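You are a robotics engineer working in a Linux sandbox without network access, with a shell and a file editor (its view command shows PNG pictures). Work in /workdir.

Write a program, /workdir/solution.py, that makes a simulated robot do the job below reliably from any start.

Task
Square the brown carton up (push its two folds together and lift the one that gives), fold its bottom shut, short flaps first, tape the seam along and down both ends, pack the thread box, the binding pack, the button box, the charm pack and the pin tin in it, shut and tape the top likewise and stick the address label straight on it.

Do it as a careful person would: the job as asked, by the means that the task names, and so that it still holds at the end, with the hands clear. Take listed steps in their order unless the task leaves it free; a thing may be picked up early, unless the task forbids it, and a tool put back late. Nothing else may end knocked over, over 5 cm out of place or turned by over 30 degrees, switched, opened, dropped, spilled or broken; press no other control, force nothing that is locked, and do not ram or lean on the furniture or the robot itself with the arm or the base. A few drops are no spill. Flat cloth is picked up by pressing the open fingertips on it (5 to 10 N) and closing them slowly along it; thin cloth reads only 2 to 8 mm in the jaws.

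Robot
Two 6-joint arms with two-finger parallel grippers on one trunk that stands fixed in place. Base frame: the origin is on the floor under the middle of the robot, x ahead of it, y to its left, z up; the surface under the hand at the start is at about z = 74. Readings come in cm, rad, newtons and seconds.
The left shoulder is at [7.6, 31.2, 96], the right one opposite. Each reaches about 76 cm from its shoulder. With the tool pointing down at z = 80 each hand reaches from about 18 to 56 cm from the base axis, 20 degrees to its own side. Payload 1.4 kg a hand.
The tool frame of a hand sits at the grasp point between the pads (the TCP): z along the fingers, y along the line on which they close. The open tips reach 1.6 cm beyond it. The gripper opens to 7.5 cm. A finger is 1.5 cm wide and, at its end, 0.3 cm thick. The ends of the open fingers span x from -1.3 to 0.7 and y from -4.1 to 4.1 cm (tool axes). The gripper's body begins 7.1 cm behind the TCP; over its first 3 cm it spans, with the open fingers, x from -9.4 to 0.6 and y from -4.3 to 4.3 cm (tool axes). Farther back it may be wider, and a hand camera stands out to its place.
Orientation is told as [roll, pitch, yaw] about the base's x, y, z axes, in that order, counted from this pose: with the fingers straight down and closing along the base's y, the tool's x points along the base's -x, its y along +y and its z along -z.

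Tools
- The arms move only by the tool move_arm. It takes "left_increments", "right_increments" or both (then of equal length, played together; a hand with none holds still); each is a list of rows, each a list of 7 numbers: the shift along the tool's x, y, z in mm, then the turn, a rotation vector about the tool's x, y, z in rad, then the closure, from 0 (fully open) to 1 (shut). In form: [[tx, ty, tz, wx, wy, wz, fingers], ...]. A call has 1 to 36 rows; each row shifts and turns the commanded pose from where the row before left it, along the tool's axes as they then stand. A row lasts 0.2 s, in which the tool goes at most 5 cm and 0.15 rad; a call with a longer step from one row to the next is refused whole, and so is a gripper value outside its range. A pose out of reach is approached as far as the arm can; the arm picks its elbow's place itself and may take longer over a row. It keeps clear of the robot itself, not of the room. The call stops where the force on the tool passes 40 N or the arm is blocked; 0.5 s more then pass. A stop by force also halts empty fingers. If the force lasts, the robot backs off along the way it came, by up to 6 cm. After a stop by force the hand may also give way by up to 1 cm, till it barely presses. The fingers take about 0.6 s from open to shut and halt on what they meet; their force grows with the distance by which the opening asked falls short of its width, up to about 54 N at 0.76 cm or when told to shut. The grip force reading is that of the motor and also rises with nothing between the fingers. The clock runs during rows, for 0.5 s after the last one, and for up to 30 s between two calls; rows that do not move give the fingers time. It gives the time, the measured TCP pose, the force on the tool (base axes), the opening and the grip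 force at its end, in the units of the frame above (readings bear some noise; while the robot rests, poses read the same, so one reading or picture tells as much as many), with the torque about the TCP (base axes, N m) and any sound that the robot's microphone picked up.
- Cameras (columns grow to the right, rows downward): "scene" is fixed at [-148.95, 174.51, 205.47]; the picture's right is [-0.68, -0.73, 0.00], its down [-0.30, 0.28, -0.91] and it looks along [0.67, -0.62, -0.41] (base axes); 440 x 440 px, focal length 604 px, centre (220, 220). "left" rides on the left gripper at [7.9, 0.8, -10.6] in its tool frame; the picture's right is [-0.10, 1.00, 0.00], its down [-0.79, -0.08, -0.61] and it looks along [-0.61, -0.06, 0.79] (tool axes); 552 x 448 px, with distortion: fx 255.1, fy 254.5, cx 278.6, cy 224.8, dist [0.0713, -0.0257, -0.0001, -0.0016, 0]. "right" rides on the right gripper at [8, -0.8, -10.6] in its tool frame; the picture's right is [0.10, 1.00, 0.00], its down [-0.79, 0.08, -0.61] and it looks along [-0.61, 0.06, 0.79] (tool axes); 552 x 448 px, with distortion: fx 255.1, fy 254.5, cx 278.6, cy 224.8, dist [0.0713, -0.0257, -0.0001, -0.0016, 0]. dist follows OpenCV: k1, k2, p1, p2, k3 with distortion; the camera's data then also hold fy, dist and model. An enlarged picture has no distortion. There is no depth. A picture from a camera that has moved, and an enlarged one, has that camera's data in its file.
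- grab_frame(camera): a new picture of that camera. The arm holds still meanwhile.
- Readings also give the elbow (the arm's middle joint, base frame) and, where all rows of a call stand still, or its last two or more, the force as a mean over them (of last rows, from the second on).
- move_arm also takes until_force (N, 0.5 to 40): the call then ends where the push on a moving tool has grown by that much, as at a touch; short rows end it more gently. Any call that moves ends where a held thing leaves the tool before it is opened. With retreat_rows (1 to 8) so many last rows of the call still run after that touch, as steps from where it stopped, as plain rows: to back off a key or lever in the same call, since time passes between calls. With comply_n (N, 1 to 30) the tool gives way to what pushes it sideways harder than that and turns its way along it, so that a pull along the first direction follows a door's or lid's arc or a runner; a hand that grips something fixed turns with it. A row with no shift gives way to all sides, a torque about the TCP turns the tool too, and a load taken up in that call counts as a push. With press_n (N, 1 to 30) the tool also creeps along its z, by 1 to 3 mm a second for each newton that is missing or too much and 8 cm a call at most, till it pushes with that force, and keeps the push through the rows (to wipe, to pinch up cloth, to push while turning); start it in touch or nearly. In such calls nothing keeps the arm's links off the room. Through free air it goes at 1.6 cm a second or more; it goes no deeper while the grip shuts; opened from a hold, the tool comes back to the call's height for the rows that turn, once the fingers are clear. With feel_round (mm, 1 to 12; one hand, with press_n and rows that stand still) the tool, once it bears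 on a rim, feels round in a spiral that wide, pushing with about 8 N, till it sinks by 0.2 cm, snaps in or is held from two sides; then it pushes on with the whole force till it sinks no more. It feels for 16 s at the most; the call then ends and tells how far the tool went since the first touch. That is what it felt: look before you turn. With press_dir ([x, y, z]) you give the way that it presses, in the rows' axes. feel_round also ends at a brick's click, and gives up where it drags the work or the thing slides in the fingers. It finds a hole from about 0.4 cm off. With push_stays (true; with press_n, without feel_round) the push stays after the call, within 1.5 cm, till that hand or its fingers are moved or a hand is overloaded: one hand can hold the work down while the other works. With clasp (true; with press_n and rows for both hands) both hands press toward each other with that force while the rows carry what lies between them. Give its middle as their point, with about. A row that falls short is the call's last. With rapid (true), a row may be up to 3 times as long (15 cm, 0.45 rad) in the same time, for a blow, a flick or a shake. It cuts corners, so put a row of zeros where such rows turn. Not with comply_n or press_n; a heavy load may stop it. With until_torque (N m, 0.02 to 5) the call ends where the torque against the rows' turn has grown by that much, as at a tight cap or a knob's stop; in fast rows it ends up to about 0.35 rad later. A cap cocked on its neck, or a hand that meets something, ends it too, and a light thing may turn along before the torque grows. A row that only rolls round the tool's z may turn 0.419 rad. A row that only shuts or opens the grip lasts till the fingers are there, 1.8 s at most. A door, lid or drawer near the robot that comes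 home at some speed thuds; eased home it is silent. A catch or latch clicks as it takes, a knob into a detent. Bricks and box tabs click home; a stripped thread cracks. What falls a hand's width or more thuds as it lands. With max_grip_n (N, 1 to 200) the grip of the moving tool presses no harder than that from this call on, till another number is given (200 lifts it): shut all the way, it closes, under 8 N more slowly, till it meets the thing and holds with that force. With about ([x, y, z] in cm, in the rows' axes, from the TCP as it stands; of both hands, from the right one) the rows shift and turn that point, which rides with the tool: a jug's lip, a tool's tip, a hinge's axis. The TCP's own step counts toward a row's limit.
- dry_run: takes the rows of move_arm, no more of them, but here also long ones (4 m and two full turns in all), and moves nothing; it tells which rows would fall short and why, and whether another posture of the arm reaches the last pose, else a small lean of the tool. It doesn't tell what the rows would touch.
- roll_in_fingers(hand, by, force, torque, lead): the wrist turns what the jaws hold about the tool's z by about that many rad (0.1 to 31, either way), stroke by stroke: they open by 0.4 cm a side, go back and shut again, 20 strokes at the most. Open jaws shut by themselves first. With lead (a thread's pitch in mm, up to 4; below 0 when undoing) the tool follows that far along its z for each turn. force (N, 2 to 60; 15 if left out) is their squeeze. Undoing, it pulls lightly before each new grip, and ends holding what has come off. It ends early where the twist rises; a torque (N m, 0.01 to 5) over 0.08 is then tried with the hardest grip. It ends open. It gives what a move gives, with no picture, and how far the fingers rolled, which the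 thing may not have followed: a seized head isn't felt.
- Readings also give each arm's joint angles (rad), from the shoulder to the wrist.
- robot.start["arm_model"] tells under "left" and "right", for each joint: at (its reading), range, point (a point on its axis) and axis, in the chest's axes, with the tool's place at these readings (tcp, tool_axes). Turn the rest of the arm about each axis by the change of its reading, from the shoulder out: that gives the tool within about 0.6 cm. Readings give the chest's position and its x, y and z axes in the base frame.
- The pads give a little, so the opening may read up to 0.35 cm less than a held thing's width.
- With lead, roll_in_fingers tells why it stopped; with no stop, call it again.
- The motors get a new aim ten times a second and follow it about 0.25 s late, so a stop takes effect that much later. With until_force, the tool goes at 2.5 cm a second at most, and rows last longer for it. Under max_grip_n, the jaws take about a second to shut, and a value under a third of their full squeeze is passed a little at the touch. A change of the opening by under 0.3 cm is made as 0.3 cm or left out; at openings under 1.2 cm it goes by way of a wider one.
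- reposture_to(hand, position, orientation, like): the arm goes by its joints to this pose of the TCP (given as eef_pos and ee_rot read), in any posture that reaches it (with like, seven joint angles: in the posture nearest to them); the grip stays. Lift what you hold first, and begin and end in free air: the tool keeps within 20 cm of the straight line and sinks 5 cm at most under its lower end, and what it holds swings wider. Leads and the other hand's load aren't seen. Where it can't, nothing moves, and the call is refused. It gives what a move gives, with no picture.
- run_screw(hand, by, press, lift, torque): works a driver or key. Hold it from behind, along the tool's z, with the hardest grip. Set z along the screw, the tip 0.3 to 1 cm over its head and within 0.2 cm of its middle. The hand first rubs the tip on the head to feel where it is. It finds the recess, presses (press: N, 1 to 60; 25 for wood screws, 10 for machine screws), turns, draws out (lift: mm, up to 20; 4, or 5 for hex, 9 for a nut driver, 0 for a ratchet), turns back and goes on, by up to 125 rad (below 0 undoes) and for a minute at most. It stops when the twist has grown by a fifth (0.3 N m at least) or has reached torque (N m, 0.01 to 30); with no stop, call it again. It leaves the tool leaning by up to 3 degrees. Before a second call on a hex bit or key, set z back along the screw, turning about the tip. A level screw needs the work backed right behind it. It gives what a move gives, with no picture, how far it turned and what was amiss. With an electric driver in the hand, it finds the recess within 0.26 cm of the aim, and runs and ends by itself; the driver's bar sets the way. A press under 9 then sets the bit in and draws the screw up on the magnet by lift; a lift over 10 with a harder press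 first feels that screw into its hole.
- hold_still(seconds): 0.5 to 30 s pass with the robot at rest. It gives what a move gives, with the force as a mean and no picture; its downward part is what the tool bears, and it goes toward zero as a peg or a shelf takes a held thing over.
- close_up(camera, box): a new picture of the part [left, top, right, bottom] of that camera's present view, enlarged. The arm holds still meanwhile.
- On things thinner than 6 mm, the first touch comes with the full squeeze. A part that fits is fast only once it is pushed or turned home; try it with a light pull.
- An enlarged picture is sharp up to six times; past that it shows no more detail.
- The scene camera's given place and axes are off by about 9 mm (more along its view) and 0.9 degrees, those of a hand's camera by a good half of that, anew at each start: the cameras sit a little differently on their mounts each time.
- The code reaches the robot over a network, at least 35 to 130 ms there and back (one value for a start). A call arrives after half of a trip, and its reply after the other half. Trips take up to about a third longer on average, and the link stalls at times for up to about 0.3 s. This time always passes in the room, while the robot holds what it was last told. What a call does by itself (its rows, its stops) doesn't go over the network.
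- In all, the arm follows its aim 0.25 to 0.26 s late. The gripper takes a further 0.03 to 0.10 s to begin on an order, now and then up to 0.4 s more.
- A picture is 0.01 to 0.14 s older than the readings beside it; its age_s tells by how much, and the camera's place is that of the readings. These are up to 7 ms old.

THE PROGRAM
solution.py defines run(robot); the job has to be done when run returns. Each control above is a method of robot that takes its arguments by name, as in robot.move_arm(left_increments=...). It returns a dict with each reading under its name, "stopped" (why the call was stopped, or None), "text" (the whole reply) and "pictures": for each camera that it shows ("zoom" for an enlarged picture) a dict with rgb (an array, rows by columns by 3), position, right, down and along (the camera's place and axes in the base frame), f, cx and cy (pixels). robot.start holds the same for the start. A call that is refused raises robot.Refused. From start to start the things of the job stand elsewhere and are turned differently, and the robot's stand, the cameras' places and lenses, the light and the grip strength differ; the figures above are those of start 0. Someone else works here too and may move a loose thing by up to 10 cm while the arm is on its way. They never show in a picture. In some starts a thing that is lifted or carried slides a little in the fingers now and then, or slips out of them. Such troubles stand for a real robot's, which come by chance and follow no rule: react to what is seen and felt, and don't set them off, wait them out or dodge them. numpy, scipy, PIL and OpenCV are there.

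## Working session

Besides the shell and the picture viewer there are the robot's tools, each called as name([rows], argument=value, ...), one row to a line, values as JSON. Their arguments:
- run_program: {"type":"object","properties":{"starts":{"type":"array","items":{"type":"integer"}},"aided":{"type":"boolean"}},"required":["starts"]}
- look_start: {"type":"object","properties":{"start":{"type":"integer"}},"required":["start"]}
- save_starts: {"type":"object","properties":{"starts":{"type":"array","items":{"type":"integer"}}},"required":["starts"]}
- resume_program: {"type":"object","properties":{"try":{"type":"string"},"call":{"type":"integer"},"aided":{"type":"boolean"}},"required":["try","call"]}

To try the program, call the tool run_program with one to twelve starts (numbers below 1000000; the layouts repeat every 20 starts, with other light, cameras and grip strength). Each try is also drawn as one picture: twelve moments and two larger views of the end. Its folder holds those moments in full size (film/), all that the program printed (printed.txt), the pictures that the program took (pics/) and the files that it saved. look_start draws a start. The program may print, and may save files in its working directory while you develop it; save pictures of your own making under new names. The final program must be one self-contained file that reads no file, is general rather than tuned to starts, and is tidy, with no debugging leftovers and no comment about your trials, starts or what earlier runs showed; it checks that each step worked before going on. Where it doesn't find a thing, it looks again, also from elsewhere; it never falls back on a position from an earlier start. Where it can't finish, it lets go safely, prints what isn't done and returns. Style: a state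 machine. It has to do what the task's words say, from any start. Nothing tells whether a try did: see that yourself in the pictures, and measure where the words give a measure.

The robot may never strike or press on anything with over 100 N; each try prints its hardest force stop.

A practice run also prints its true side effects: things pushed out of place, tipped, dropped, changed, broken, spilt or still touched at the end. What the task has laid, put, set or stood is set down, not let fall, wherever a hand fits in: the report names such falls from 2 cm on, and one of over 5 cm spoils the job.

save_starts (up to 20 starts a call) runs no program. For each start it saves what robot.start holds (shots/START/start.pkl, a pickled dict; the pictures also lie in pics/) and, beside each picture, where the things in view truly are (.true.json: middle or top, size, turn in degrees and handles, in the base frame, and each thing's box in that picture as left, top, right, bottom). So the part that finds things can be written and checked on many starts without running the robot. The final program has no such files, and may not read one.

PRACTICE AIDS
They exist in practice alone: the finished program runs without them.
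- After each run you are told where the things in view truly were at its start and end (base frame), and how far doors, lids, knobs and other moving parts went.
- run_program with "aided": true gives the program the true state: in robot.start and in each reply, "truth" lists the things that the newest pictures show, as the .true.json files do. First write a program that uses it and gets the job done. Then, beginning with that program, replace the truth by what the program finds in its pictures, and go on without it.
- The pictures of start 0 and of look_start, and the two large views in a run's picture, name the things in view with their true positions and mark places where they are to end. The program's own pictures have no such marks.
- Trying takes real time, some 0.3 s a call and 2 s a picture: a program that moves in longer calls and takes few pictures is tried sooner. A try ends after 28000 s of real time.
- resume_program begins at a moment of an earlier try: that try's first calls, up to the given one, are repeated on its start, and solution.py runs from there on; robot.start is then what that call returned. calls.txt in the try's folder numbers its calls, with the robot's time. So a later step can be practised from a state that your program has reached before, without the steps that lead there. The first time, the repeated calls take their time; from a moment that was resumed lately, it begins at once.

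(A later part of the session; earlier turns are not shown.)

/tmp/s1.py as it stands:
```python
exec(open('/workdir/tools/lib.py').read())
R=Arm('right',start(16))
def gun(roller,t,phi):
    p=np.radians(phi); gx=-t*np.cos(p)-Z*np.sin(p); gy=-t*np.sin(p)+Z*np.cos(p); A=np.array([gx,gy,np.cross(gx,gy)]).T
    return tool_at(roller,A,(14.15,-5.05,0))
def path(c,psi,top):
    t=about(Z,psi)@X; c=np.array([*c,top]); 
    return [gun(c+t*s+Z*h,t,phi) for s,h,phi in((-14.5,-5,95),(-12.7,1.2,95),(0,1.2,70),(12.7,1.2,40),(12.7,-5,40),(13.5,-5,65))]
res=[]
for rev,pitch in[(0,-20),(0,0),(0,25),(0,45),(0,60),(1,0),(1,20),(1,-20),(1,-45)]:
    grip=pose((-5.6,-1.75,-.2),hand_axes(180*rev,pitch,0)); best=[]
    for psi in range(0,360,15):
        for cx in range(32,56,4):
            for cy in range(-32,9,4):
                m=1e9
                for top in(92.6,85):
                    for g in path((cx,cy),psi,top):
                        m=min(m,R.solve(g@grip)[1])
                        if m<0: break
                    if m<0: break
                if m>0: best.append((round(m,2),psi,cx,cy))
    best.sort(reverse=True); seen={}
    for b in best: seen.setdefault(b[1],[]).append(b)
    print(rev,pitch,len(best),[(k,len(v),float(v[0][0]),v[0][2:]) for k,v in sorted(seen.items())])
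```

```bash
cd /workdir; cat exp/dev.py exp/common.py
```

```text
# ======== dev helpers
import builtins, pickle, os
np.set_printoptions(precision=2, suppress=True, linewidth=220)
def print(*a):
    with open('log.txt', 'a') as f: builtins.print(*a, file=f)
class Spy:
    def __init__(s, robot):
        s._r = robot; s.start = robot.start; s.Refused = robot.Refused; s.n = 0; s.truth = robot.start.get('truth'); s.last = robot.start
    def __getattr__(s, name):
        f = getattr(s._r, name)
        def call(**k):
            r = f(**k); s.n += 1
            if r.get('truth'): s.truth = r['truth']
            if 'time_s' in r: s.last = r
            for line in r['text'].split('\n'):
                if any(w in line for w in ('sound', 'heard', 'short', 'stopped', 'left the', 'slid')): print('   !', s.n, line[:250])
            return r
        return call
SHOT = [0]; DRY = False
def shot(rig, tag, centre=None, size=22):
    if DRY: return
    robot = rig.robot; v = View(robot.start['pictures']['scene'] if 'scene' in robot.start.get('pictures', {}) else rig.scene_pic)
    c = np.array(centre if centre is not None else (40, -10, 86.)); uv = v.project(c); h = max(37, v.focal[0] * size / np.linalg.norm(c - v.eye)); h = min(h, 220)
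    uv = np.clip(uv, h, 440 - h)
    r = robot.close_up(camera='scene', box=[int(uv[0] - h), int(uv[1] - h), int(uv[0] + h), int(uv[1] + h)])
    SHOT[0] += 1; os.makedirs('s', exist_ok=True)
    cv2.imwrite(f's/{SHOT[0]:02d}_{tag}.png', r['pictures']['zoom']['rgb'][..., ::-1])
def things(rig): return {t['name']: t for t in (rig.robot.truth or [])}
def state(rig, tag=''):
    T = things(rig); s = f'[{rig.robot.n} t={rig.robot.last["time_s"]}] {tag}:'
    for n in ('brown carton', 'red tape gun'):
        if n in T: s += f' {n.split()[-1]} {T[n]["centre"]} yaw {T[n]["yaw"]} tilt {T[n]["tilt"]};'
    s += ' ' + ' '.join(''.join(w[0] for w in n.split()[2:]).replace('f', 'F', 1 if 'front' in n else 0) + '=' + str(int(t['now'])) for n, t in sorted(T.items()) if 'now' in t)
    for a in rig.arms:
        d = a.now(); s += f'\n      {a.name[0]} at {d[:3,3]} err {d[:3,3]-a.goal[:3,3]} rot {np.degrees(turn_vector(d[:3,:3]@a.goal[:3,:3].T)).round(1)} F {a.force.round(1)} op {a.opening}'
    print(s)
_travel=Rig.travel
def travel_dev(self,arm,way,speed):
    ok=_travel(self,arm,way,speed)
    if not ok:
        def parts(tool):
            tool=arm.eased(tool,way.point); S=body(arm,tool,arm.opening)
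            if S is None: return 'unreachable'
            o=self.other(arm); B=body(o,o.eased(o.goal,o.point),o.opening)
            return {k:round(float(distance_to_blocks(S,b)),1) for k,b in {**self.things,'room':FURNITURE}.items()},B is not None and round(float(distance_between(S,B)),1)
        print('   no way',arm.name,'from',parts(arm.goal),'to',parts(way.tool))
    return ok
Rig.travel=travel_dev
def checkpoint(rig,tag,**v):
    if DRY: return
    st=dict(arms=[a.__dict__ for a in rig.arms],things=rig.things,mat=rig.calibration.mat,scene=rig.scene_pic|{'rgb':np.zeros((440,440,3),np.uint8)},v=v,n=rig.robot.n,truth=rig.robot.truth,pushes=None)
    pickle.dump(st,open(f'cp_{tag}.pkl','wb')); print('checkpoint',tag,'call',rig.robot.n)
def resume(robot):
    import base64,zlib
    st=pickle.loads(zlib.decompress(base64.b64decode(STATE))); rig=Rig.__new__(Rig); rig.robot=Spy(robot); rig.robot.n=st['n']; rig.robot.truth=st['truth']; rig.robot.last={'time_s':0}
    rig.left,rig.right=rig.arms=Arm.__new__(Arm),Arm.__new__(Arm)
    for a,d in zip(rig.arms,st['arms']): a.flex=FLEX; a.__dict__.update(d)
    rig.calibration=Calibration(rig.arms); rig.calibration.mat=st['mat']; rig.calibration.settled=True; rig.things=st['things']; rig.random=np.random.default_rng(0); rig.scene_pic=st['scene']
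    if DRY: robot.cmd={a.name:a.command for a in rig.arms}; robot.op={a.name:a.opening for a in rig.arms}
    return rig,st['v']
SURVEY=[(33,28,96,0,0,0),(38,16,92,-45,5,10),(46,22,93,-70,15,-10),(45,36,89,-10,5,-20),(36,42,88,50,15,10),(30,32,90,60,25,-20),(32,20,95,10,0,-10)]
def setup(robot):
    rig=Rig(Spy(robot)); rig.scene_pic=robot.start['pictures']['scene']; views=[]
    for x,y,z,yaw,pitch,roll in SURVEY:
        rig.move({a:pose((x,y*a.side-(8 if a.side<0 else 0),z),hand_axes(yaw*a.side,pitch,roll*a.side)) for a in rig.arms},speed=22,spin=40)
        if not DRY: views+=[rig.look(a) for a in rig.arms]
    print('cal',rig.calibration.solve(views),rig.calibration.mat,[np.degrees(a.offsets) for a in rig.arms])
    for a in rig.arms: a.goal=a.now()
    rig.things={'feeder':[block(np.eye(4),(13,12,7.6),(62,-31,77.8))],'items':[block(np.eye(4),(23,20,3.7),(47,21,75.85))],'gun':[block(np.eye(4),(30.7,12.5,5.8),(44.9,-47,76.9))]}
    return rig
def see(rig,tag,centre=None,size=24):
    shot(rig,tag,centre,size); state(rig,tag)
def brief(rig,tag,centre=None,size=24):
    shot(rig,tag,centre,size); T=things(rig); s=f'[{rig.robot.n} t={rig.robot.last["time_s"]}] {tag}:'
    for n in ('brown carton','red tape gun'):
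        if n in T: s+=f' {n.split()[-1]} {T[n]["centre"]} yaw {T[n]["yaw"]} tilt {T[n]["tilt"]};'
    s+=' '+' '.join(''.join(w[0] for w in n.split()[2:])+'='+str(int(t['now'])) for n,t in sorted(T.items()) if 'now' in t)
    for a in rig.arms:
        d=a.now(); s+=f' |{a.name[0]} e{(d[:3,3]-a.goal[:3,3]).round(1)} F{a.force.round(0)} o{a.opening}'
    print(s)
def snap(rig,arm,tag):
    if DRY: return
    v=rig.look(arm); SHOT[0]+=1; os.makedirs('h',exist_ok=True); cv2.imwrite(f'h/{SHOT[0]:02d}_{tag}.png',v.rgb[...,::-1]); return v
def zoom(rig,arm,tag,point,size):
    if DRY: return
    v=snap(rig,arm,tag); uv=v.project(np.array(point,float)); h=max(40,v.focal[0]*size/np.linalg.norm(point-v.eye)); uv=np.clip(uv,h,v.size-h)
    z=View(rig.robot.close_up(camera=arm.name,box=[int(uv[0]-h),int(uv[1]-h),int(uv[0]+h),int(uv[1]+h)])['pictures']['zoom'])
    z.camera=v.camera@inverse(v.told)@z.told
    cv2.imwrite(f'h/{SHOT[0]:02d}_{tag}_z.png',z.rgb[...,::-1]); keep(z,tag+'_z'); keep(v,tag); return z
def keep(v,tag):
    os.makedirs('k',exist_ok=True); pickle.dump({k:x for k,x in v.__dict__.items() if k!='arm'},open(f'k/{tag}.pkl','wb'))
def hands(rig): return ' '.join(f'{a.name[0]}:{a.now()[:3,3]}' for a in rig.arms)
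def true_frame(rig,guess):
    """frame of the carton from the truth, with the axes nearest to the guess's"""
    if DRY: return guess
    T=things(rig); c=np.array(T['brown carton']['centre']); u=about(Z,T['brown carton']['yaw'])@X; v=np.array(T['brown carton inside']['top'])-c
    best=None
    for sg in(1,):
        uu=u*sg; vv=v-uu*(v@uu); w=np.cross(uu,vv); zt=unit(-4.5*vv-8.1*w); n=np.cross(uu,zt)
        for A in(np.array([uu,n,np.cross(uu,n)]).T,):
            for F in(np.eye(3),np.diag([1.,-1,-1]),np.diag([-1.,-1,1]),np.diag([-1.,1,-1])):
                K=pose(c+8.175*n,A@F); d=gap(K,guess); d=d[0]+10*d[1]
                if best is None or d<best[0]: best=(d,K)
    return best[1]
def square(rig):
    L,R=rig.arms
    aL=hand_axes(0,0,-45);aR=hand_axes(0,0,0);tl=(-.1,0,1.6);tr=(-.1,0,0.6);x=39.5
    rig.move({L:[Way(tool_at((x,5,80),aL,tl),0),tool_at((x,4.3,74.2),aL,tl)],R:[Way(tool_at((x,-37.5,84),aR,tl),0),tool_at((x,-37.5,74.2),aR,tl)]})
    def at(th,f,roll=0,steep=None,tr=tr):
        t=np.radians(th);fold=np.array([x,-20.2-15.9*np.cos(t),74.4+15.9*np.sin(t)]);left=np.array([x,3.2,74.2]);d=unit(fold-left)
        dr=d if steep is None else np.array([0,-np.cos(np.radians(steep)),np.sin(np.radians(steep))])
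        return {L:Way(tool_at(left,aL,tl),push=d*(1,1,0)*f-Z*2,point=tl),R:Way(tool_at(fold,hand_axes(0,min(th*.27,-roll,33),roll),tr),push=-dr*f,point=tr)}
    rig.move(together([at(th,f,tr=(-.1,0,1.1)) for th,f in((2,3),(5,16),(8,20),(12,18),(20,13))]),speed=4,spin=10)
    rig.move(together([at(th,f,r) for th,f,r in((30,9,0),(45,6,-10),(60,5,-20),(75,4,-30),(90,4,-40))]+[at(97,6,-45,70)]),speed=6,spin=20)
    rig.move({L:[shifted(L.goal,(0,5,6)),shifted(L.goal,(0,22,16))]})
    rig.move({R:[at(th,f,r,80)[R] for th,f,r in((105,6,-45),(120,5,-40),(135,4,-35))]},speed=6,spin=20); rig.robot.hold_still(seconds=6)
    rig.move({R:[at(th,f,-40,80)[R] for th,f in((120,1),(100,0),(85,0))]},speed=6,spin=20)
    rig.move({R:shifted(R.goal,(0,-5,6))})
A=(41,-9,88)
def clasp(rig,fr,f,across,clear=0,along=34):
    return {arm:touch(fr,(arm.side*(11.85+clear-.03*f),0,0),lean_axes(fr,along*arm.side,across,-90),(-arm.side*f,0,0),0) for arm in rig.arms}
def flip(rig,a,b,foot,peak,f=7,tag='',s0=48,s1=-18):
    """a, b: level frames whose origin is the middle of the clasp at the start and the end; foot: how far the landing edge lies before b"""
    rig.go(clasp(rig,a,0,s0,2.5)); rig.things.pop('carton')
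    rig.move(together([clasp(rig,a,0,s0),clasp(rig,a,f,s0)]),speed=5)
    def arc(t):
        h=b[2,3]-TABLE; t=np.radians(t); return b@pose((0,h*np.sin(t)+foot*(1-np.cos(t)),h*(np.cos(t)-1)+foot*np.sin(t)+.2))
    over=arc(20); over[2,3]=peak
    rig.move(together([clasp(rig,shifted(a,2*Z),f,s0),clasp(rig,over,f,s1+25),clasp(rig,over,f,s1)]),speed=7,spin=20,rest=2)
    if tag: brief(rig,tag,b[:3,3],28)
    rig.move(together([clasp(rig,arc(20),f,s1),clasp(rig,arc(10),f,s1+3),clasp(rig,arc(0),f*.8,s1+6),clasp(rig,b,0,s1+6),clasp(rig,b,0,s1+8,2)]),speed=4)
def flip1(rig):
    K=true_frame(rig,pose((39.5,-8.5,82.4),np.array([Y,-Z,-X]).T)); a=level(K)@pose((0,3.4,0)); rig.things['carton']=carton_blocks(K)
    flip(rig,a,flat_pose(A[0],A[1],90.5,A[2]),8.35,94,tag='hang')
    return true_frame(rig,flat_pose(A[0],A[1],87.1,A[2]))
def carry(rig,K,to,blocks,f=12):
    rig.things['carton']=blocks; a=level(K)@pose((0,0,2)); b=flat_pose(to[0],to[1],a[2,3],to[2])
    rig.go(clasp(rig,a,0,42,2.5)); rig.things.pop('carton')
    rig.move(together([clasp(rig,*p) for p in((a,0,42,0),(a,f,42,0),(shifted(a,Z),f,42,0),(shifted(b,Z),f,42,0),(shifted(b,-.2*Z),f/2,42,0),(b,0,42,0),(b,0,42,2))]),speed=5,spin=15)
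    return true_frame(rig,b@pose((0,0,-2)))
def couple(rig,K,to,blocks,z=-2):
    a=level(K); b=flat_pose(to[0],to[1],a[2,3],to[2]); sg=np.sign(wrap(heading(b)-heading(a)))
    def at(fr,clear,f=0): return {arm:touch(fr,(arm.side*(12.1+clear),arm.side*sg*5.5,z),lean_axes(fr,33*arm.side,0 if arm.side>0 else 42,-90),(-arm.side*f,0,0),0) for arm in rig.arms}
    rig.things['carton']=blocks; rig.go(at(a,2.5)); rig.things.pop('carton')
    rig.move(together([at(a,0)]+[at(between(a,b,s),0,1.5) for s in(.25,.5,.75,1)]+[at(b,2.5)]),speed=5,spin=15)
    return true_frame(rig,b)
def flap_point(out,ang,r,off=.4):
    short=abs(out[0])>.5; hinge,half=(SHORT_HINGE,11.675) if short else (LONG_HINGE,8.175); a=np.radians(ang)
    return out*(half-r*np.sin(a)+off*np.cos(a))+Z*(hinge+r*np.cos(a)+off*np.sin(a))
def flap_force(out,ang,r,share=1):
    M=28 if abs(out[0])>.5 else 42; a=np.radians(ang)
    return -(out*np.cos(a)+Z*np.sin(a))*M/r*min(1,ang/15+.1)*share
def shorts(rig,K,log=False,hold=6,under=0):
    L,R=rig.arms; P={L:((36,-14,-90),(3,-5,-88)),R:((-16,30,-46),(-1,2,-80))}
    def at(ang,r,off=.4,share=1): return {a:touch(K,flap_point(a.side*X,ang,r,off)+3.8*Y,lean_axes(K,*mix(*P[a],ang/135)),flap_force(a.side*X,ang,r,share),0) for a in rig.arms}
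    rig.things['carton']=carton_blocks(K,0,0,under); rig.go(at(0,6.5,2.5,0)); rig.things.pop('carton')
    for g in(((0,6.5),(10,6.5),(22,6.5)),((45,6.3),(68,6.1)),((90,5.8),(112,5.6),(135,5.5))):
        rig.insist([at(*s) for s in g],most=3,tries=1,speed=6)
        if log: brief(rig,f'sh{g[-1][0]}',K[:3,3],28)
    rig.robot.hold_still(seconds=hold)
    rig.move(together([at(110,5.6,.4,.4),at(88,5.8,.4,0),at(80,5.8,3,0)]),speed=8)
    if log: brief(rig,'shorts',K[:3,3],28)
def longs(rig,K,log=False,under=0):
    L,R=rig.arms; P={L:((26,-40,148),(24,2,148)),R:((2,32,-162),(0,5,-162))}; STOP={L:(22,-35,148),R:(10,44,155)}
    st=((0,6.8),(8,6.8),(18,6.8),(30,6.8),(45,6.7),(60,6.6),(75,6.3),(91,5.9))
    for mover,stopper,s,h,other in((L,R,0,LONG_HINGE+3.5,0),(R,L,0,4.2,52)):
        out=-mover.side*Y
        def at(ang,r,off=.4,share=1):
            f=flap_force(out,ang,r,share); a=np.radians(ang); f=f-.3*np.linalg.norm(f)*np.cos(a)*(Z*np.cos(a)-out*np.sin(a))
            return touch(K,flap_point(out,ang,r,off)+s*X,lean_axes(K,*mix(*P[mover],ang/90)),f,0)
        def stop(off,f): return touch(K,-out*(WIDTH/2+.25+off)+s*X+h*Z,lean_axes(K,*STOP[stopper]),out*f-.2*f*Z,0)
        b=carton_blocks(K,85,0,under); b[3]=flap_block(K,-Y,Z,other,22.7); rig.things['carton']=b
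        rig.go({mover:at(0,6.8,2,0),stopper:stop(2,0)}); rig.things.pop('carton')
        steps=[{mover:at(a,r),stopper:stop(0,-flap_force(out,a,r)@out*.85)} for a,r in st]
        if log>1:
            m0=rig.move
            def mv(*a,**k): r=m0(*a,**k); brief(rig,'f%s'%mover.name[0],K[:3,3],28) if rig.robot.n%3==0 else print('     ',[(x.miss().round(1),x.push.round(1)) for x in rig.arms]); return r
            rig.move=mv
        rig.insist(steps,speed=6)
        if log>1: rig.move=m0
        rig.robot.hold_still(seconds=3)
        rig.move({stopper:stop(2,0),mover:[at(*p) for p in((70,6,.4,.3),(50,6,.4,0),(45,6,3,0))]},speed=8)
        if log: brief(rig,'longs',K[:3,3],28)
def true_gun(rig,guess):
    if DRY: return guess
    rig.look(rig.right); t=things(rig).get('red tape gun'); print('gun',t and (t['centre'],t['yaw'])); return flat_pose(*t['centre'],t['yaw']) if t else guess
def take_gun(rig,G,grip):
    R=rig.right; rig.things['gun']=gun_blocks(G); g=G@grip
    rig.go({R:Way(g@pose((0,0,-6)),4.5)}); rig.move({R:g},speed=8); rig.grip({R:0}); rig.things.pop('gun')
    R.load=(GUN_WEIGHT,apply(inverse(grip),GUN_BALANCE)); R.cargo=carried(inverse(grip),GUN_SPHERES); R.flex=FLEX+np.radians([0,0,0,0,0,1.5])
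    rig.move({R:shifted(g,5*Z)},speed=6)
def lay_gun(rig,G,grip):
    R=rig.right; g=G@grip
    rig.go({R:shifted(g,4*Z)},speed=18); rig.move({R:shifted(g,.1*Z)},speed=4); R.load=None; R.flex=FLEX; R.cargo=np.zeros((0,4)); rig.move({R:g}); rig.grip({R:4.5})
    rig.move({R:g@pose((0,0,-6))}); rig.things['gun']=gun_blocks(G)
HOME=flat_pose(44.9,-47,76.9,0); PARK=flat_pose(38,-55,76.9,40)
def straddle(rig,K,s,along=25):
    L=rig.left; ax=lean_axes(K,along,0,180)
    rig.go({L:touch(K,(s,0,LID+8),ax,opening=7.5)})
    rig.move({L:[touch(K,(s,0,LID+h),ax,(0,0,-f),o) for h,f,o in((4,0,7.5),(3,8,7),(1.5,14,6),(.3,20,5))]},speed=4)
def roll(K,s,h,tilt,fs=0,fz=0): return Way(gun_over(K,s,h,tilt)@BACKHAND,None,K[:3,:3]@(fs,0,fz),apply(inverse(BACKHAND),ROLLER))
def by_flap(rig,K,to,blocks,far=13.1,log=False):
    L=rig.left; grip=pose((3,-8.175,LONG_HINGE+6),lean_axes(np.eye(4),55,0,180)); lying=K[2,2]<.5
    edge=K@pose((0,8.35,-far)); tipped=lambda t: edge@pose(axes=about(X,t))@inverse(edge)@K
    t0=22 if lying else 0; ax=(tipped(t0)@grip)[:3,:3]; at=lambda t: pose((tipped(t)@grip)[:3,3],ax)
    rig.things['carton']=blocks; rig.go({L:Way(at(0)@pose((0,0,-5.5)),4)}); rig.things.pop('carton')
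    rig.move({L:at(0)},speed=6)
    if log: brief(rig,'around',K[:3,3],28)
    if lying: rig.move({L:[Way(at(t),o) for t,o in((0,2.4),(8,1.9),(16,1.3),(22,1.2))]},speed=6)
    rig.grip({L:0}); a=tipped(t0); L.load=(1.3,apply(inverse(grip),(0,0,0)))
    if log: brief(rig,'pinched',K[:3,3],28)
    def on(s,lift):
        F=between(a,to,s); F[2,3]=TABLE+far*abs(F[2,2])+8.35*abs(F[2,1])+lift; return F@grip
    rig.move({L:[on(0,1.5)]+[on(s,2) for s in(.25,.5,.75,1)]},speed=8,spin=22,rest=2)
    if log: brief(rig,'hang',K[:3,3],28)
    rig.move({L:on(1,0)},speed=3); L.load=None; rig.grip({L:3.5}); rig.move({L:[on(1,0)@pose((0,0,-5.5)),Way(shifted(on(1,0)@pose((0,0,-6.5)),4*Z),0)]})
    shot(rig,'set',to[:3,3],28); return true_frame(rig,to)
A=(40,-9.5,90)
def roller(rig,K): return apply(inverse(K)@rig.right.now()@inverse(BACKHAND),ROLLER)
def run_roller(rig,K,steps,normal=None,force=0,extra=None,log=True):
    R=rig.right; extra=np.zeros(3) if extra is None else extra
    for s,h,tilt in steps:
        w=roll(K,s,h,tilt); way=unit(apply(w.tool,w.point)-apply(R.goal,w.point)+1e-9)
        n=np.zeros(3) if normal is None else K[:3,:3]@normal
        for _ in range(3):
            r=rig.move({R:Way(w.tool,None,n*force+extra,w.point)},speed=4,spin=20); miss=R.miss(); miss-=n*(n@miss); behind=miss@way
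            extra=extra+.7*R.effort(miss-way*min(behind,0)*.5); extra/=max(1,np.linalg.norm(extra)/6)
            if log: print('    roll',np.round((s,h,tilt),1),roller(rig,K).round(1),'extra',(K[:3,:3].T@extra).round(1),'F',(K[:3,:3].T@R.force).round(0),R.opening)
            if np.linalg.norm(miss)>3: raise Trouble('roller off')
            if behind<.5: break
    return extra
def tape(rig,K,log=True):
    L,R=rig.arms; E=LENGTH/2+1.2; T=LID+1.2; c=K[:3,3]+5*Z; b=lambda t,c=c,s=20: log and brief(rig,t,c,s)
    if 'carton' in rig.things: rig.go({R:roll(K,-E-2.5,LID-6.5,96)},speed=15); rig.things.pop('carton'); checkpoint(rig,'before',K=K)
    rig.move({R:[roll(K,-E,LID-6.5,96),roll(K,-E,LID-6.5,96,7)]},speed=3,rest=3); print('wall',roller(rig,K))
    x=run_roller(rig,K,[(-E,LID-h,96) for h in(4.5,2.5,1.2)],X,7,1.5*Z)
    x=run_roller(rig,K,[(-E,LID-.9,96)],X,1,x)
    x=run_roller(rig,K,[(-E,T,95),(-9.8,T,92)],None,0,x*.5); b('corner')
    x=run_roller(rig,K,[(-9,T,90),(-7,T,88),(-4.5,T,84)],-Z,11,x*(1,1,0)); b('top'); checkpoint(rig,'top',K=K)
    rig.move({L:[Way(L.goal),shifted(L.goal,K[:3,:3]@(3,-3,4))]},speed=6)
    ax=lean_axes(K,16,-47,173); rig.go({L:touch(K,(1.8,-6.3,LID+3),ax,opening=0)}); rig.move({L:[touch(K,(1.8,-6.3,LID+.4),ax,(0,0,-f)) for f in(0,15)]},speed=4)
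    x=run_roller(rig,K,[(-1.5,T,76),(1.5,T,68),(4.5,T,59),(7.5,T,51),(10,T,45)],-Z,9,x); b('near')
    x=run_roller(rig,K,[(10.6,T,45)],-Z,1,x)
    x=run_roller(rig,K,[(E+.7,T-.2,45),(E+.7,LID-.8,45)],None,0,x); b('over')
    x=run_roller(rig,K,[(E,LID-h,45) for h in(2,4,6.5,8.3)],-X,7,x*Z); c=apply(K,(E,0,0)); b('down',c,14); checkpoint(rig,'down',K=K)
    for t in(51,57,63,70):
        reach=max(1.2,-(apply(gun_over(np.eye(4),0,0,t),(13,-2.6,0)))[0])
        w=roll(K,LENGTH/2+reach,LID-8.3,t,-6); w.push=w.push+x; r=rig.move({R:w},speed=3,spin=15); b(f'cut{t}',c,14); print(roller(rig,K))
        if 'snap' in r['text']: break
    rig.move({R:roll(K,E+4,LID-7,58)},speed=3); b('off',c,14)
    rig.move({L:[Way(L.goal),shifted(L.goal,(0,5,6))]},speed=6); b('end'); checkpoint(rig,'end',K=K)
def eye_pose(rig,arm,eye,target,spin=0):
    """tool pose whose camera sits at eye and looks at target"""
    best=None
    along=unit([-.3,-.06*arm.side,.95]); d=unit(np.array(target,float)-eye)
    for sp in range(0,360,10):
        A=Rotation.align_vectors([d],[along])[0].as_matrix(); A=about(d,sp)@A; T=tool_at(eye,A,(8,.8*arm.side,-10.6)); m=min(arm.solve(T)[1]*10,rig.clearance(arm,T,0)/2)
        if best is None or m>best[0]: best=(m,T)
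    print('eye',best[0]); return best[1]
```

```bash
cd /workdir; cat exp/e19.py; echo ------; cat exp/e22.py; echo ------; cat exp/e21.py; echo -----; cat tools/b.sh tools/build.py tools/dry.py tools/last.sh tools/lib.py
```

```text
def run(robot):
    rig=setup(robot);L,R=rig.arms
    take_gun(rig,HOME,FOREHAND); lay_gun(rig,PARK,FOREHAND); G=true_gun(rig,PARK)
    rig.go({R:pose((38,-38,88),hand_axes())})
    square(rig); shot(rig,'sq'); K=true_frame(rig,pose((39.5,-8.5,82.4),np.array([Y,-Z,-X]).T)); rig.things['carton']=carton_blocks(K); rig.go({R:rest_pose(R)})
    K=level(by_flap(rig,K,flat_pose(*STATION[:2],87.1,STATION[2]),carton_blocks(K))); brief(rig,'up',K[:3,3],28); print(K[:3,3],heading(K)); checkpoint(rig,'up',K=K)
    shorts(rig,K,True); K=level(true_frame(rig,K)); print(K[:3,3],heading(K)); longs(rig,K,True)
    K=level(true_frame(rig,K)); print(K[:3,3],heading(K)); rig.things['carton']=carton_blocks(K,90,50); take_gun(rig,G,BACKHAND)
    straddle(rig,K,6,30); rig.things['carton']=carton_blocks(K,90,90); brief(rig,'straddle',K[:3,3],28)
    K=level(true_frame(rig,K)); tape(rig,K)
------
def run(robot):
    rig,v=resume(robot); L,R=rig.arms; K=v['K']; R.flex=FLEX+np.radians([0,0,0,0,0,1.5])
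    E=LENGTH/2+1.2; T=LID+1.2; c=apply(K,(E,0,2)); b=lambda t,c=c,s=12: brief(rig,t,c,s); x=K[:3,:3]@(1.3,0,0)
    rig.move({L:[Way(L.goal),shifted(L.goal,K[:3,:3]@(3,-3,4))]},speed=6)
    ax=lean_axes(K,16,-47,173); rig.go({L:touch(K,(1.8,-6.3,LID+3),ax,opening=0)}); rig.move({L:[touch(K,(1.8,-6.3,LID+.4),ax,(0,0,-f)) for f in(0,18)]},speed=4)
    x=run_roller(rig,K,[(-1.5,T,76),(1.5,T,68),(4.5,T,59),(7.5,T,51),(10,T,45)],-Z,9,x)
    x=run_roller(rig,K,[(10.6,T,45)],-Z,1,x*.5)
    x=run_roller(rig,K,[(E+.5,T-.2,43),(E+.5,LID-.8,42)],None,0,x); checkpoint(rig,'over',K=K)
    x=run_roller(rig,K,[(E,LID-h,42) for h in(2,4.2,6.4)],-X,6,-1.5*Z); b('down')
    for t in(47,52,57,62,67,72):
        reach=max(1.2,-(apply(gun_over(np.eye(4),0,0,t),(13,-2.6,0)))[0])
        w=roll(K,LENGTH/2+reach,LID-6.4,t,-6); w.push=w.push+x; r=rig.move({R:w},speed=3,spin=15); g=inverse(K)@R.now()@inverse(BACKHAND); print(t,roller(rig,K),'blade',apply(g,(13,-2.6,0)),'tilt',np.degrees(np.arctan2(-g[2,0],-g[0,0])),K[:3,:3].T@R.force)
        if 'snap' in r['text']: break
    b('cut'); rig.move({R:roll(K,E+4,LID-6,58)},speed=3)
    rig.move({L:[Way(L.goal),shifted(L.goal,(0,5,6))]},speed=6); K=level(true_frame(rig,K)); rig.things['carton']=carton_blocks(K,90,90); rig.go({L:rest_pose(L)}); rig.go({R:roll(K,-5,LID+8,70)})
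    rig.go({L:Way(eye_pose(rig,L,apply(K,(27,-5,17)),apply(K,(11,0,2))),0)}); zoom(rig,L,'near',apply(K,(12,0,2)),9); checkpoint(rig,'x',K=K)
------
def eye_pose(arm,eye,target,spin=0):
    """tool pose whose camera sits at eye and looks at target"""
    best=None
    along=np.array([-.61,-.06*arm.side,.79]); d=unit(np.array(target,float)-eye)
    for sp in range(0,360,10):
        A=Rotation.align_vectors([d],[along])[0].as_matrix(); A=about(d,sp)@A; T=tool_at(eye,A,(8,.8*arm.side,-10.6)); m=min(arm.solve(T)[1]*10,RIG.clearance(arm,T,0)/2)
        if best is None or m>best[0]: best=(m,T)
    print('eye',best[0]); return best[1]
def run(robot):
    global RIG
    rig,v=resume(robot); RIG=rig; L,R=rig.arms; K=level(true_frame(rig,v['K'])); rig.things['carton']=carton_blocks(K,90,90)
    rig.go({L:rest_pose(L)}); lay_gun(rig,PARK,BACKHAND); K=level(true_frame(rig,K)); checkpoint(rig,'taped',K=K)
    rig.go({L:Way(eye_pose(L,apply(K,(24,-8,18)),apply(K,(11,0,2))),0)}); zoom(rig,L,'near',apply(K,(12,0,2)),9); rig.go({L:rest_pose(L)})
    rig.go({R:Way(eye_pose(R,apply(K,(-22,10,18)),apply(K,(-11,0,2))),0)}); zoom(rig,R,'far',apply(K,(-12,0,2)),9)
    rig.go({R:Way(eye_pose(R,apply(K,(0,4,28)),apply(K,(0,0,5))),0)}); zoom(rig,R,'top',apply(K,(0,0,5)),13)
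-----
#!/bin/bash
cd /workdir && python3 tools/build.py exp/common.py "$@" && python3 tools/dry.py > /tmp/dry.txt 2>&1; grep WARN /tmp/dry.txt | cut -c1-200 | tail -${N:-12}; grep -v WARN /tmp/dry.txt | grep -vE '^ +[~^]+$' | grep -E -A1 'in run|^Trouble|Error|dry ok' | cut -c1-220 | tail -5
import sys,glob
parts=[open(f).read() for f in sorted(glob.glob('/workdir/src/*.py'))]
extra=sys.argv[1:]
if extra: parts+=[open('/workdir/exp/dev.py').read()]+[open(f).read() for f in extra]
src=''.join(parts).rstrip()+'\n'
compile(src,'solution.py','exec')
open('/workdir/solution.py','w').write(src)

import os,base64,zlib
if os.environ.get('CP'):
    run,tag=os.environ['CP'].split(':'); f=glob.glob(f'/workdir/runs/{run}*/cp_{tag}.pkl')[0]
    open('/workdir/solution.py','a').write('\nSTATE=%r\n'%base64.b64encode(zlib.compress(open(f,'rb').read())))
"""kinematics-only run of solution.py"""
import pickle,sys,os,numpy as np
os.makedirs('/tmp/dry',exist_ok=True); os.chdir('/tmp/dry')
if os.path.exists('log.txt'): os.remove('log.txt')
G={'DRY':True}; exec(compile(open('/workdir/solution.py').read(),'solution.py','exec'),G); G['DRY']=True
from scipy.spatial.transform import Rotation
class Fake:
    class Refused(Exception): pass
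    def __init__(s):
        s.start=pickle.load(open('/workdir/shots/16/start.pkl','rb')); s.arms={n:G['Arm'](n,s.start) for n in('left','right')}
        s.cmd={n:a.read for n,a in s.arms.items()}; s.op={n:7.5 for n in s.arms}; s.t=0; s.worst={}
    def reply(s):
        r={'text':'','stopped':None,'time_s':round(s.t,1),'pictures':{}}
        for n,a in s.arms.items():
            q,m=a.solve(s.cmd[n]); r[n+'_joint angles']=np.insert(q,2,0); r[n+'_eef_pos']=s.cmd[n][:3,3]
            r[n+'_ee_rot']=Rotation.from_matrix(s.cmd[n][:3,:3]@G['DOWN']).as_euler('xyz'); r[n+'_opening']=s.op[n]; r[n+'_wrist_force']=[0,0,0]; r[n+'_grasp_force']=0; r[n+'_torque']=[0,0,0]
        return r
    def move_arm(s,**k):
        for n in s.arms:
            for row in k.get(n+'_increments',[]):
                s.cmd[n]=s.cmd[n]@G['pose'](np.array(row[:3])/10,G['turn'](row[3:6])); s.op[n]=7.5*(1-row[6])
        s.t+=0.5+0.2*max(len(k.get(n+'_increments',[])) for n in s.arms); return s.reply()
    def hold_still(s,seconds): s.t+=seconds; return s.reply()
rows0=G['Rig'].rows; SEEN={}
def rows(self,arm,ways,counts):
    r=rows0(self,arm,ways,counts); SEEN[arm.name]=r[1]; return r
G['Rig'].rows=rows; move0=G['Rig'].move
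def move(self,paths,*a,**k):
    SEEN.clear(); before={x.name:(None,x.goal,None,x.closure) for x in self.arms}; r=move0(self,paths,*a,**k); n=max(len(v) for v in SEEN.values()); w={}
    room={**{k:v for k,v in self.things.items() if k!='carton'},'plate':G['FURNITURE'][1:3],'board':G['FURNITURE'][3:]}
    for i in range(n):
        S={}
        for x in self.arms:
            st=SEEN[x.name][i] if x.name in SEEN else before[x.name]; E=x.eased(st[1],x.point); S[x.name]=G['body'](x,E,7.5*(1-st[3])); m=(6-np.degrees(G['gap'](E,st[1])[1]))/10
            if x.name in SEEN:
                w[x.name+' eased6']=min(w.get(x.name+' eased6',9),m*10)
                if S[x.name] is not None:
                    for key,b in room.items(): w[x.name+' '+key]=min(w.get(x.name+' '+key,9),G['distance_to_blocks'](S[x.name],b))
                    if 'carton' in self.things:
                        T=S[x.name]; T=T[np.linalg.norm(T[:,:3]-st[1][:3,3],axis=1)>5.5]; w[x.name+' carton']=min(w.get(x.name+' carton',9),G['distance_to_blocks'](T,self.things['carton'])+.4)
        if all(v is not None for v in S.values()): w['arms']=min(w.get('arms',9),G['distance_between'](S['left'],S['right'])-.5)
    bad={k:round(float(v),1) for k,v in w.items() if v<0.6}
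    if bad:
        import traceback; print('WARN',[(f.name,f.lineno) for f in traceback.extract_stack()[:-1] if f.filename=='solution.py'][-2:],bad)
    return r
G['Rig'].move=move
now0=G['Arm'].now; G['Arm'].now=lambda a: a.goal if hasattr(a,'goal') else now0(a)
f=Fake(); G['run'](f); print('dry ok, t=%.0f'%f.t)
#!/bin/bash
# usage: last.sh [cols scale] : show log of the last run and montage of its shots
D=$(ls -td /workdir/runs/*/ | head -1); echo $D
cut -c1-260 $D/log.txt | ${FILTER:-cat}; tail -5 $D/printed.txt
ls $D/s/*.png >/dev/null 2>&1 && python3 /workdir/tools/mont.py /workdir/v/a.png ${1:-5} ${2:-0.8} $(ls $D/s/*.png)
import glob,pickle,sys,os,time,json
for _f in sorted(glob.glob('/workdir/src/*.py')): exec(compile(open(_f).read(),_f,'exec'))
np.set_printoptions(precision=2,suppress=True,linewidth=220)
def start(s): return pickle.load(open(f'/workdir/shots/{s}/start.pkl','rb'))
def loadview(f):
    v=View.__new__(View); v.__dict__.update(pickle.load(open(f,'rb'))); return v
def ortho(v,x0,x1,y0,y1,z,res=30,grid=1):
    xs=np.arange(x0,x1,1/res); ys=np.arange(y1,y0,-1/res); P=np.stack([*np.meshgrid(xs,ys),np.full((len(ys),len(xs)),z)],-1)
    uv=v.project(P).astype(np.float32); im=cv2.remap(v.rgb,uv[...,0],uv[...,1],cv2.INTER_CUBIC)[...,::-1].copy()
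    for x in np.arange(np.ceil(x0),x1,grid):
        cv2.putText(im,'%g'%x,(int((x-x0)*res)-8,12),0,.35,(0,255,255))
        for y in np.arange(np.ceil(y0),y1,grid): cv2.circle(im,(int(round((x-x0)*res)),int(round((y1-y)*res))),1,(0,255,255),-1)
    for y in np.arange(np.ceil(y0),y1,grid): cv2.putText(im,'%g'%y,(0,int((y1-y)*res)+4),0,.35,(0,255,255))
    return im
def lastrun(): return max(glob.glob('/workdir/runs/*/'),key=os.path.getmtime)
def probe(arm,tool,op=0,blocks=()):
    q,m=arm.solve(tool); S=body(arm,tool,op)
    return f'{arm.name[0]} q{q} m{m:.2f}'+('' if S is None else f' furn {distance_to_blocks(S,FURNITURE):.1f}'+''.join(f' {distance_to_blocks(S,b):.1f}' for b in blocks))
def plane(v,F,u0,u1,w0,w1,res=30,axes=(0,1),off=0):
    us=np.arange(u0,u1,1/res); ws=np.arange(w1,w0,-1/res); U,W=np.meshgrid(us,ws); P=np.full(U.shape+(3,),float(off)); P[...,axes[0]]=U; P[...,axes[1]]=W
    uv=v.project(apply(F,P)).astype(np.float32); im=cv2.remap(v.rgb,uv[...,0],uv[...,1],cv2.INTER_CUBIC)[...,::-1].copy()
    for x in np.arange(np.ceil(u0),u1):
        cv2.putText(im,'%g'%x,(int((x-u0)*res)-8,12),0,.35,(0,255,255))
        for y in np.arange(np.ceil(w0),w1): cv2.circle(im,(int(round((x-u0)*res)),int(round((w1-y)*res))),1,(255,255,0),-1)
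    for y in np.arange(np.ceil(w0),w1): cv2.putText(im,'%g'%y,(0,int((w1-y)*res)+4),0,.35,(0,255,255))
    return im
```

```bash
cd /workdir; cat src/30_view.py; cat exp/s1.py; cat exp/s12.py
```

```text
# ---------------------------------------------------------------- pictures

class View:
    """A picture with the camera that took it."""

    def __init__(self, picture):
        self.rgb = np.ascontiguousarray(picture["rgb"])
        axes = nearest_rotation(np.array([picture["right"], picture["down"], picture["along"]], float).T)
        self.told = pose(picture["position"], axes)
        self.camera = self.told
        self.focal = np.array([picture["f"], picture.get("fy", picture["f"])], float)
        self.centre = np.array([picture["cx"], picture["cy"]], float) - 0.5
        self.distortion = np.array(picture.get("dist", np.zeros(5)), float)
        self.size = np.array(self.rgb.shape[1::-1])

    @property
    def eye(self):
        return self.camera[:3, 3]

    def own_rays(self, pixels):
        """Directions of pixels in the camera's axes."""
        points = ((np.asarray(pixels, float) - self.centre) / self.focal).reshape(-1, 1, 2)
        plain = cv2.undistortPointsIter(points, np.eye(3), self.distortion, None, None, (3, 20, 1e-6))[:, 0]
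        return np.c_[plain, np.ones(len(plain))]

    def on_level(self, pixels, height):
        """Where pixels meet a level plane."""
        rays = self.own_rays(pixels) @ self.camera[:3, :3].T
        return self.eye + rays * ((height - self.eye[2]) / np.minimum(rays[:, 2:], -1e-3))

    def project(self, points):
        local = (np.asarray(points, float) - self.eye) @ self.camera[:3, :3]
        depth = np.maximum(local[..., 2], 1e-3)
        x, y = local[..., 0] / depth, local[..., 1] / depth
        k1, k2, p1, p2, _ = self.distortion
        r2 = np.minimum(x * x + y * y, 2.5)
        radial = 1 + k1 * r2 + k2 * r2 * r2
        bent = np.stack([x * radial + 2 * p1 * x * y + p2 * (r2 + 2 * x * x),
                         y * radial + p1 * (r2 + 2 * y * y) + 2 * p2 * x * y], -1)
        return np.clip(bent * self.focal + self.centre, -1e4, 1e4)

    def mat(self):
        """Mask of the green mat."""
        r, g, b = cv2.split(cv2.GaussianBlur(self.rgb.astype(np.float32), (0, 0), 1.5) + 4)
        green = ((g > 1.12 * r) & (b > 0.62 * g) & (b < 1.1 * g) & (g > 25)).astype(np.uint8)
        return cv2.morphologyEx(green, cv2.MORPH_CLOSE, np.ones((5, 5), np.uint8))

    def grid_ridges(self):
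        """Rays to points on the mat's lines, and the normals of the planes through those lines."""
        grey = np.log(self.rgb[..., 0].astype(float) + self.rgb[..., 1] + 10)
        gx, gy, xx, xy, yy = (ndimage.gaussian_filter(grey, 1.3, order=order)
                              for order in ((0, 1), (1, 0), (0, 2), (1, 1), (2, 0)))
        root = np.hypot((xx - yy) / 2, xy)
        across, lengthwise = root - (xx + yy) / 2, root + (xx + yy) / 2
        angle = 0.5 * np.arctan2(2 * xy, xx - yy)
        step = (gy * np.cos(angle) - gx * np.sin(angle)) / np.maximum(across, 1e-9)
        inside = cv2.erode(self.mat(), np.ones((7, 7), np.uint8), borderValue=0) > 0
        keep = inside & (across > 0.007) & (np.abs(step) < 0.55) & (np.abs(lengthwise) < 0.35 * across)
        if keep.sum() < 300:
            return None
        rows, columns = np.nonzero(keep)
        along = np.c_[np.cos(angle[keep]), np.sin(angle[keep])]
        pixels = np.c_[columns, rows] + step[keep, None] * along[:, ::-1] * (-1, 1)
        rays = self.own_rays(pixels)
        return rays, unit(np.cross(rays, self.own_rays(pixels + along)))


def fit_grid(ridges, guess, focal, yaw=None, span=2.5):
    """The camera's axes and place in the frame of the mat's grid (x and y up to whole squares)."""
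    rays, normals = ridges
    steep = unit(rays @ guess[:3, :3].T)[:, 2] < -0.35
    rays, normals = rays[steep], normals[steep]
    if len(rays) < 300:
        return None
    if yaw is None:
        seen = normals @ guess[:3, :3].T
        yaw = np.angle(np.exp(4j * np.arctan2(seen[:, 0], -seen[:, 1])).sum()) / 4
    axes = turn(-yaw * Z) @ guess[:3, :3]
    for scale in (0.15, 0.1, 0.06, 0.05, 0.04, 0.04):
        seen = normals @ axes.T
        family = (np.abs(seen[:, 1]) >= np.abs(seen[:, 0])).astype(int)
        lines = np.eye(3)[1 - family]
        error = (seen * lines).sum(1)
        slope = np.cross(seen, lines)
        weighted = slope / (1 + (error[:, None] / scale) ** 2) ** 2
        axes = turn(-np.linalg.solve(weighted.T @ slope + 0.5 * np.eye(3), weighted.T @ error)) @ axes
    rays, family = rays[np.abs(error) < 0.12], family[np.abs(error) < 0.12]
    across = np.eye(3)[family]
    seen = rays @ axes.T
    reach = (seen * across).sum(1) / -seen[:, 2]
    heights = guess[2, 3] - TABLE + np.arange(-span, span, 0.05)
    waves = np.exp(2j * np.pi / SQUARE * np.outer(heights, reach)) / (1 + unit(seen)[:, 2] ** -4)
    waves = waves @ across[:, :2]
    best = np.abs(waves).sum(1).argmax()
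    place = np.r_[-np.angle(waves[best]) / (2 * np.pi) * SQUARE, heights[best]]
    for scale in (3, 2, 1.5, 1, 1, 0.7, 0.5, 0.5, 0.5):
        seen = rays @ axes.T
        reach = (seen * across).sum(1) / -seen[:, 2]
        gradient = place[2] * (across + np.outer(reach, Z)) / -seen[:, 2:]
        pixel = np.linalg.norm((gradient @ axes)[:, :2], axis=1) / focal + 1e-9
        error = wrap(place[family] + place[2] * reach, SQUARE) / pixel
        slope = np.c_[across[:, :2], reach, np.cross(seen, gradient)] / pixel[:, None]
        clear = SQUARE / pixel > 7
        weighted = slope * (clear / (1 + (error / scale) ** 2) ** 2)[:, None]
        normal = weighted.T @ slope + 1e-3 * np.eye(6)
        step = -np.linalg.solve(normal, weighted.T @ error)
        place, axes = place + step[:3], turn(step[3:]) @ axes
    good = clear & (np.abs(error) < 0.7)
    spread = np.sqrt(np.diag(np.linalg.inv(normal)))
    if min(np.bincount(family[good], minlength=2)) < 120 or good.sum() < 0.68 * clear.sum():
        return None
    if spread[:3].max() > 0.05:
        return None
    return pose(place, axes), yaw


class Calibration:
    """Finds the arms' joint and camera errors, and the mat's pose, from sightings of the grid."""

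    JOINT_SPREAD = np.radians([0.5, 0.7, 0.7, 2.0, 2.5, 3.5])
    MOUNT_SPREAD = np.array([0.008, 0.008, 0.008, 0.35, 0.35, 0.5])

    def __init__(self, arms):
        self.arms = arms
        self.sightings = []
        self.mat = None                # yaw and the two phases of the grid
        self.settled = False

    def camera(self, arm, view, offsets, mount):
        tool = arm.chain(view.angles + offsets + view.sag)[0] @ view.unread
        mounted = view.mounted
        return tool @ pose(mounted[:3, 3] + mount[3:], turn(mount[:3]) @ mounted[:3, :3])

    def place(self, arm, view):
        """Gives a hand's picture its best camera pose."""
        chain = arm.chain(arm.angles)
        view.arm, view.angles, view.sag, view.opening = arm, arm.angles, arm.sag(*chain), arm.opening
        view.unread = inverse(chain[0]) @ arm.read
        view.mounted = inverse(arm.read) @ view.told
        view.grid = None
        guess = self.camera(arm, view, arm.offsets, arm.mount)
        ridges = view.grid_ridges()
        tilts = [(0, 0)] if self.settled else [(0, 0), (3, 0), (-3, 0), (0, 3), (0, -3)]
        for tilt in tilts if ridges else []:
            tilted = pose(guess[:3, 3], turn(np.radians([*tilt, 0])) @ guess[:3, :3])
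            yaw = self.mat[0] if self.mat is not None else None
            found = fit_grid(ridges, tilted, view.focal[0], yaw, 0.6 if self.settled else 2.5)
            if found:
                view.grid = found[0]
                if self.mat is None:
                    self.mat = np.array([found[1], 0.0, 0.0])
                break
        self.refresh(view)

    def miss(self, grid, camera, mat):
        """Turn and shift by which a sighting of the grid differs from a camera pose."""
        frame = turn(mat[0] * Z)
        shift = grid[:3, 3] - (camera[:3, 3] - (40, 0, TABLE)) @ frame
        shift[:2] = wrap(shift[:2] - mat[1:], SQUARE)
        return turn_vector(frame @ grid[:3, :3] @ camera[:3, :3].T), frame @ shift

    def refresh(self, view):
        view.camera = self.camera(view.arm, view, view.arm.offsets, view.arm.mount)
        view.exact = False
        if self.settled and view.grid is not None:
            rotation, shift = self.miss(view.grid, view.camera, self.mat)
            if np.linalg.norm(rotation) < 0.035 and np.linalg.norm(shift) < 0.8:
                view.camera = pose(view.eye + shift, turn(rotation) @ view.camera[:3, :3])
                view.exact = True

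    def misses(self, values):
        rows = []
        for view in self.sightings:
            own = values[3:15] if view.arm is self.arms[0] else values[15:]
            camera = self.camera(view.arm, view, own[:6], own[6:])
            rows.append(np.concatenate(self.miss(view.grid, camera, values[:3])))
        return np.array(rows)

    def solve(self, views):
        """Fits all errors to the views; returns how many of them agree for each arm."""
        self.sightings += [view for view in views if view.grid is not None]
        if not self.sightings:
            return [0, 0]
        spread = np.tile(np.r_[self.JOINT_SPREAD, self.MOUNT_SPREAD], 2)
        noise = np.array([0.004, 0.004, 0.0025, 0.08, 0.08, 0.09])

        def fit(values, used):
            def residuals(v):
                return np.r_[(self.misses(v) / noise * used).ravel(), v[3:] / spread]
            scale = np.r_[0.01, 0.3, 0.3, spread]
            return least_squares(residuals, values, loss="soft_l1", f_scale=2.5, x_scale=scale,
                                 ftol=1e-4, max_nfev=15).x

        values = np.r_[self.mat, np.concatenate([np.r_[arm.offsets, arm.mount] for arm in self.arms])]
        if not self.settled:
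            values[0] -= np.median(self.misses(values)[:, 2])
            values = fit(values, np.array([1, 1, 1, 0, 0, 1]))
            shifts = self.misses(values)[:, 3:] @ turn(values[0] * Z)
            values[1:3] += np.angle(np.exp(2j * np.pi / SQUARE * shifts[:, :2]).sum(0)) * SQUARE / (2 * np.pi)
        values = fit(values, np.ones(6))
        self.mat = values[:3]
        for arm, own in zip(self.arms, values[3:].reshape(2, 12)):
            arm.offsets, arm.mount = own[:6], own[6:]
        agree = np.abs(self.misses(values) / noise).max(1) < 4
        counts = [sum(ok for ok, view in zip(agree, self.sightings) if view.arm is arm) for arm in self.arms]
        self.settled = self.settled or (min(counts) >= 5 and agree.mean() > 0.7)
        return counts

exec(open('/workdir/tools/clear.py').read())
class FR: start=start(16)
rig=Rig(FR); L,R=rig.arms
rig.things={'feeder':[block(np.eye(4),(13,12,7.6),(62,-31,77.8))],'items':[block(np.eye(4),(23,20,3.7),(47,21,75.85))],'gun':[block(np.eye(4),(30.7,12.5,5.8),(44.9,-47,76.9))]}
ROOMB=FURNITURE+[b for v in rig.things.values() for b in v]
def flap_point(out,hinge,half,ang,r,side,off=.4):
    a=np.radians(ang); return out*(half-r*np.sin(a)+off*np.cos(a))+Z*(hinge+r*np.cos(a)+off*np.sin(a))+side
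def check(arm,way,blocks,opening=0,near=2.2):
    S=body(arm,way.tool,opening)
    if S is None: return -3+arm.solve(way.tool)[1]*10,None
    tip=apply(way.tool,FINGERTIP); d=np.linalg.norm(S[:,:3]-tip,axis=1)
    T=S[d>near+opening/2]
    return min(arm.solve(way.tool)[1]*12,distance_to_blocks(S,ROOMB)/1.5,distance_to_blocks(T,blocks)*1.5),S
def cem(score,lo,hi,n=120,rounds=14,seed=0,x0=None):
    rng=np.random.default_rng(seed); lo,hi=np.array(lo,float),np.array(hi,float)
    P=rng.uniform(lo,hi,(n*2,len(lo))) if x0 is None else np.clip(np.array(x0)+rng.normal(size=(n,len(lo)))*(hi-lo)*.08*(np.arange(n)>0)[:,None],lo,hi)
    V=np.array([score(p) for p in P])
    for k in range(rounds):
        top=P[np.argsort(-V)[:max(8,n//8)]]; m=len(top)
        Q=np.clip(top[rng.integers(0,m//2,n//2)]+.7*(top[rng.integers(0,m,n//2)]-top[rng.integers(0,m,n//2)])+rng.normal(size=(n//2,len(lo)))*(hi-lo)*.03/(1+k/4),lo,hi)
        P=np.vstack([P,Q]); V=np.r_[V,[score(p) for p in Q]]
    return V.max(),P[V.argmax()]
np.set_printoptions(precision=1,suppress=True,linewidth=200)
exec(open('/workdir/exp/s1.py').read())
rig.things.pop('gun'); rig.things['feeder']=[block(np.eye(4),(14.5,12,7.6),(61.3,-31,77.8))]
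ROOMB=FURNITURE+[b for v in rig.things.values() for b in v]
E=LENGTH/2+1.2;T=LID+1.2
def score(p,show=False):
    out=[];names=[]; grip=pose((p[8],-1.75,-.7),hand_axes(180,p[9],0)); R.cargo=carried(inverse(grip),GUN_SPHERES)
    for z,u in((87.1,0),(79.5,90)):
        K=flat_pose(p[0],p[1],z,p[2]); B=carton_blocks(K,90,90,u)
        wl=touch(K,(p[3],-6,LID+.4),lean_axes(K,*p[4:7])); c,SL=check(L,wl,B); out.append(c); names.append('L')
        if SL is None: return c-5
        for s,h,t in((-E-2,LID-6.5,p[10]),(-E,T,p[10]-5),(0,T,70),(6,T,55),(E,T,p[7]),(E,LID-8.5,p[7]),(E+1,LID-8.5,60),(E+4,LID-6,55)):
            g=gun_over(K,s,h,t)@grip; S=body(R,g,2.2); m=R.solve(g)[1]
            if S is None: out.append(-3+m*10); names.append('r'); continue
            out+=[m*14,distance_to_blocks(S,ROOMB[1:])/1.3,(distance_between(S,SL)-1)/2.2 if s>=0 else 9]; names+=['m','room','arms']
            c=apply(g,(8,-.8,-10.6)); out.append(max(c[0]-21,c[2]-88)); names.append('cam')
    if show: print([(n,i,round(float(v),1)) for i,(n,v) in enumerate(zip(names,out)) if v<min(out)+.8])
    return min(out)

for seed in range(3):
    v,p=cem(score,[42,-11,130,-8,0,-55,120,34,-5.8,-12,96],[45,-8.5,150,9,60,0,240,46,-4.5,0,104],n=100,rounds=22,seed=seed); print(round(v,2),p); score(p,True)
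```

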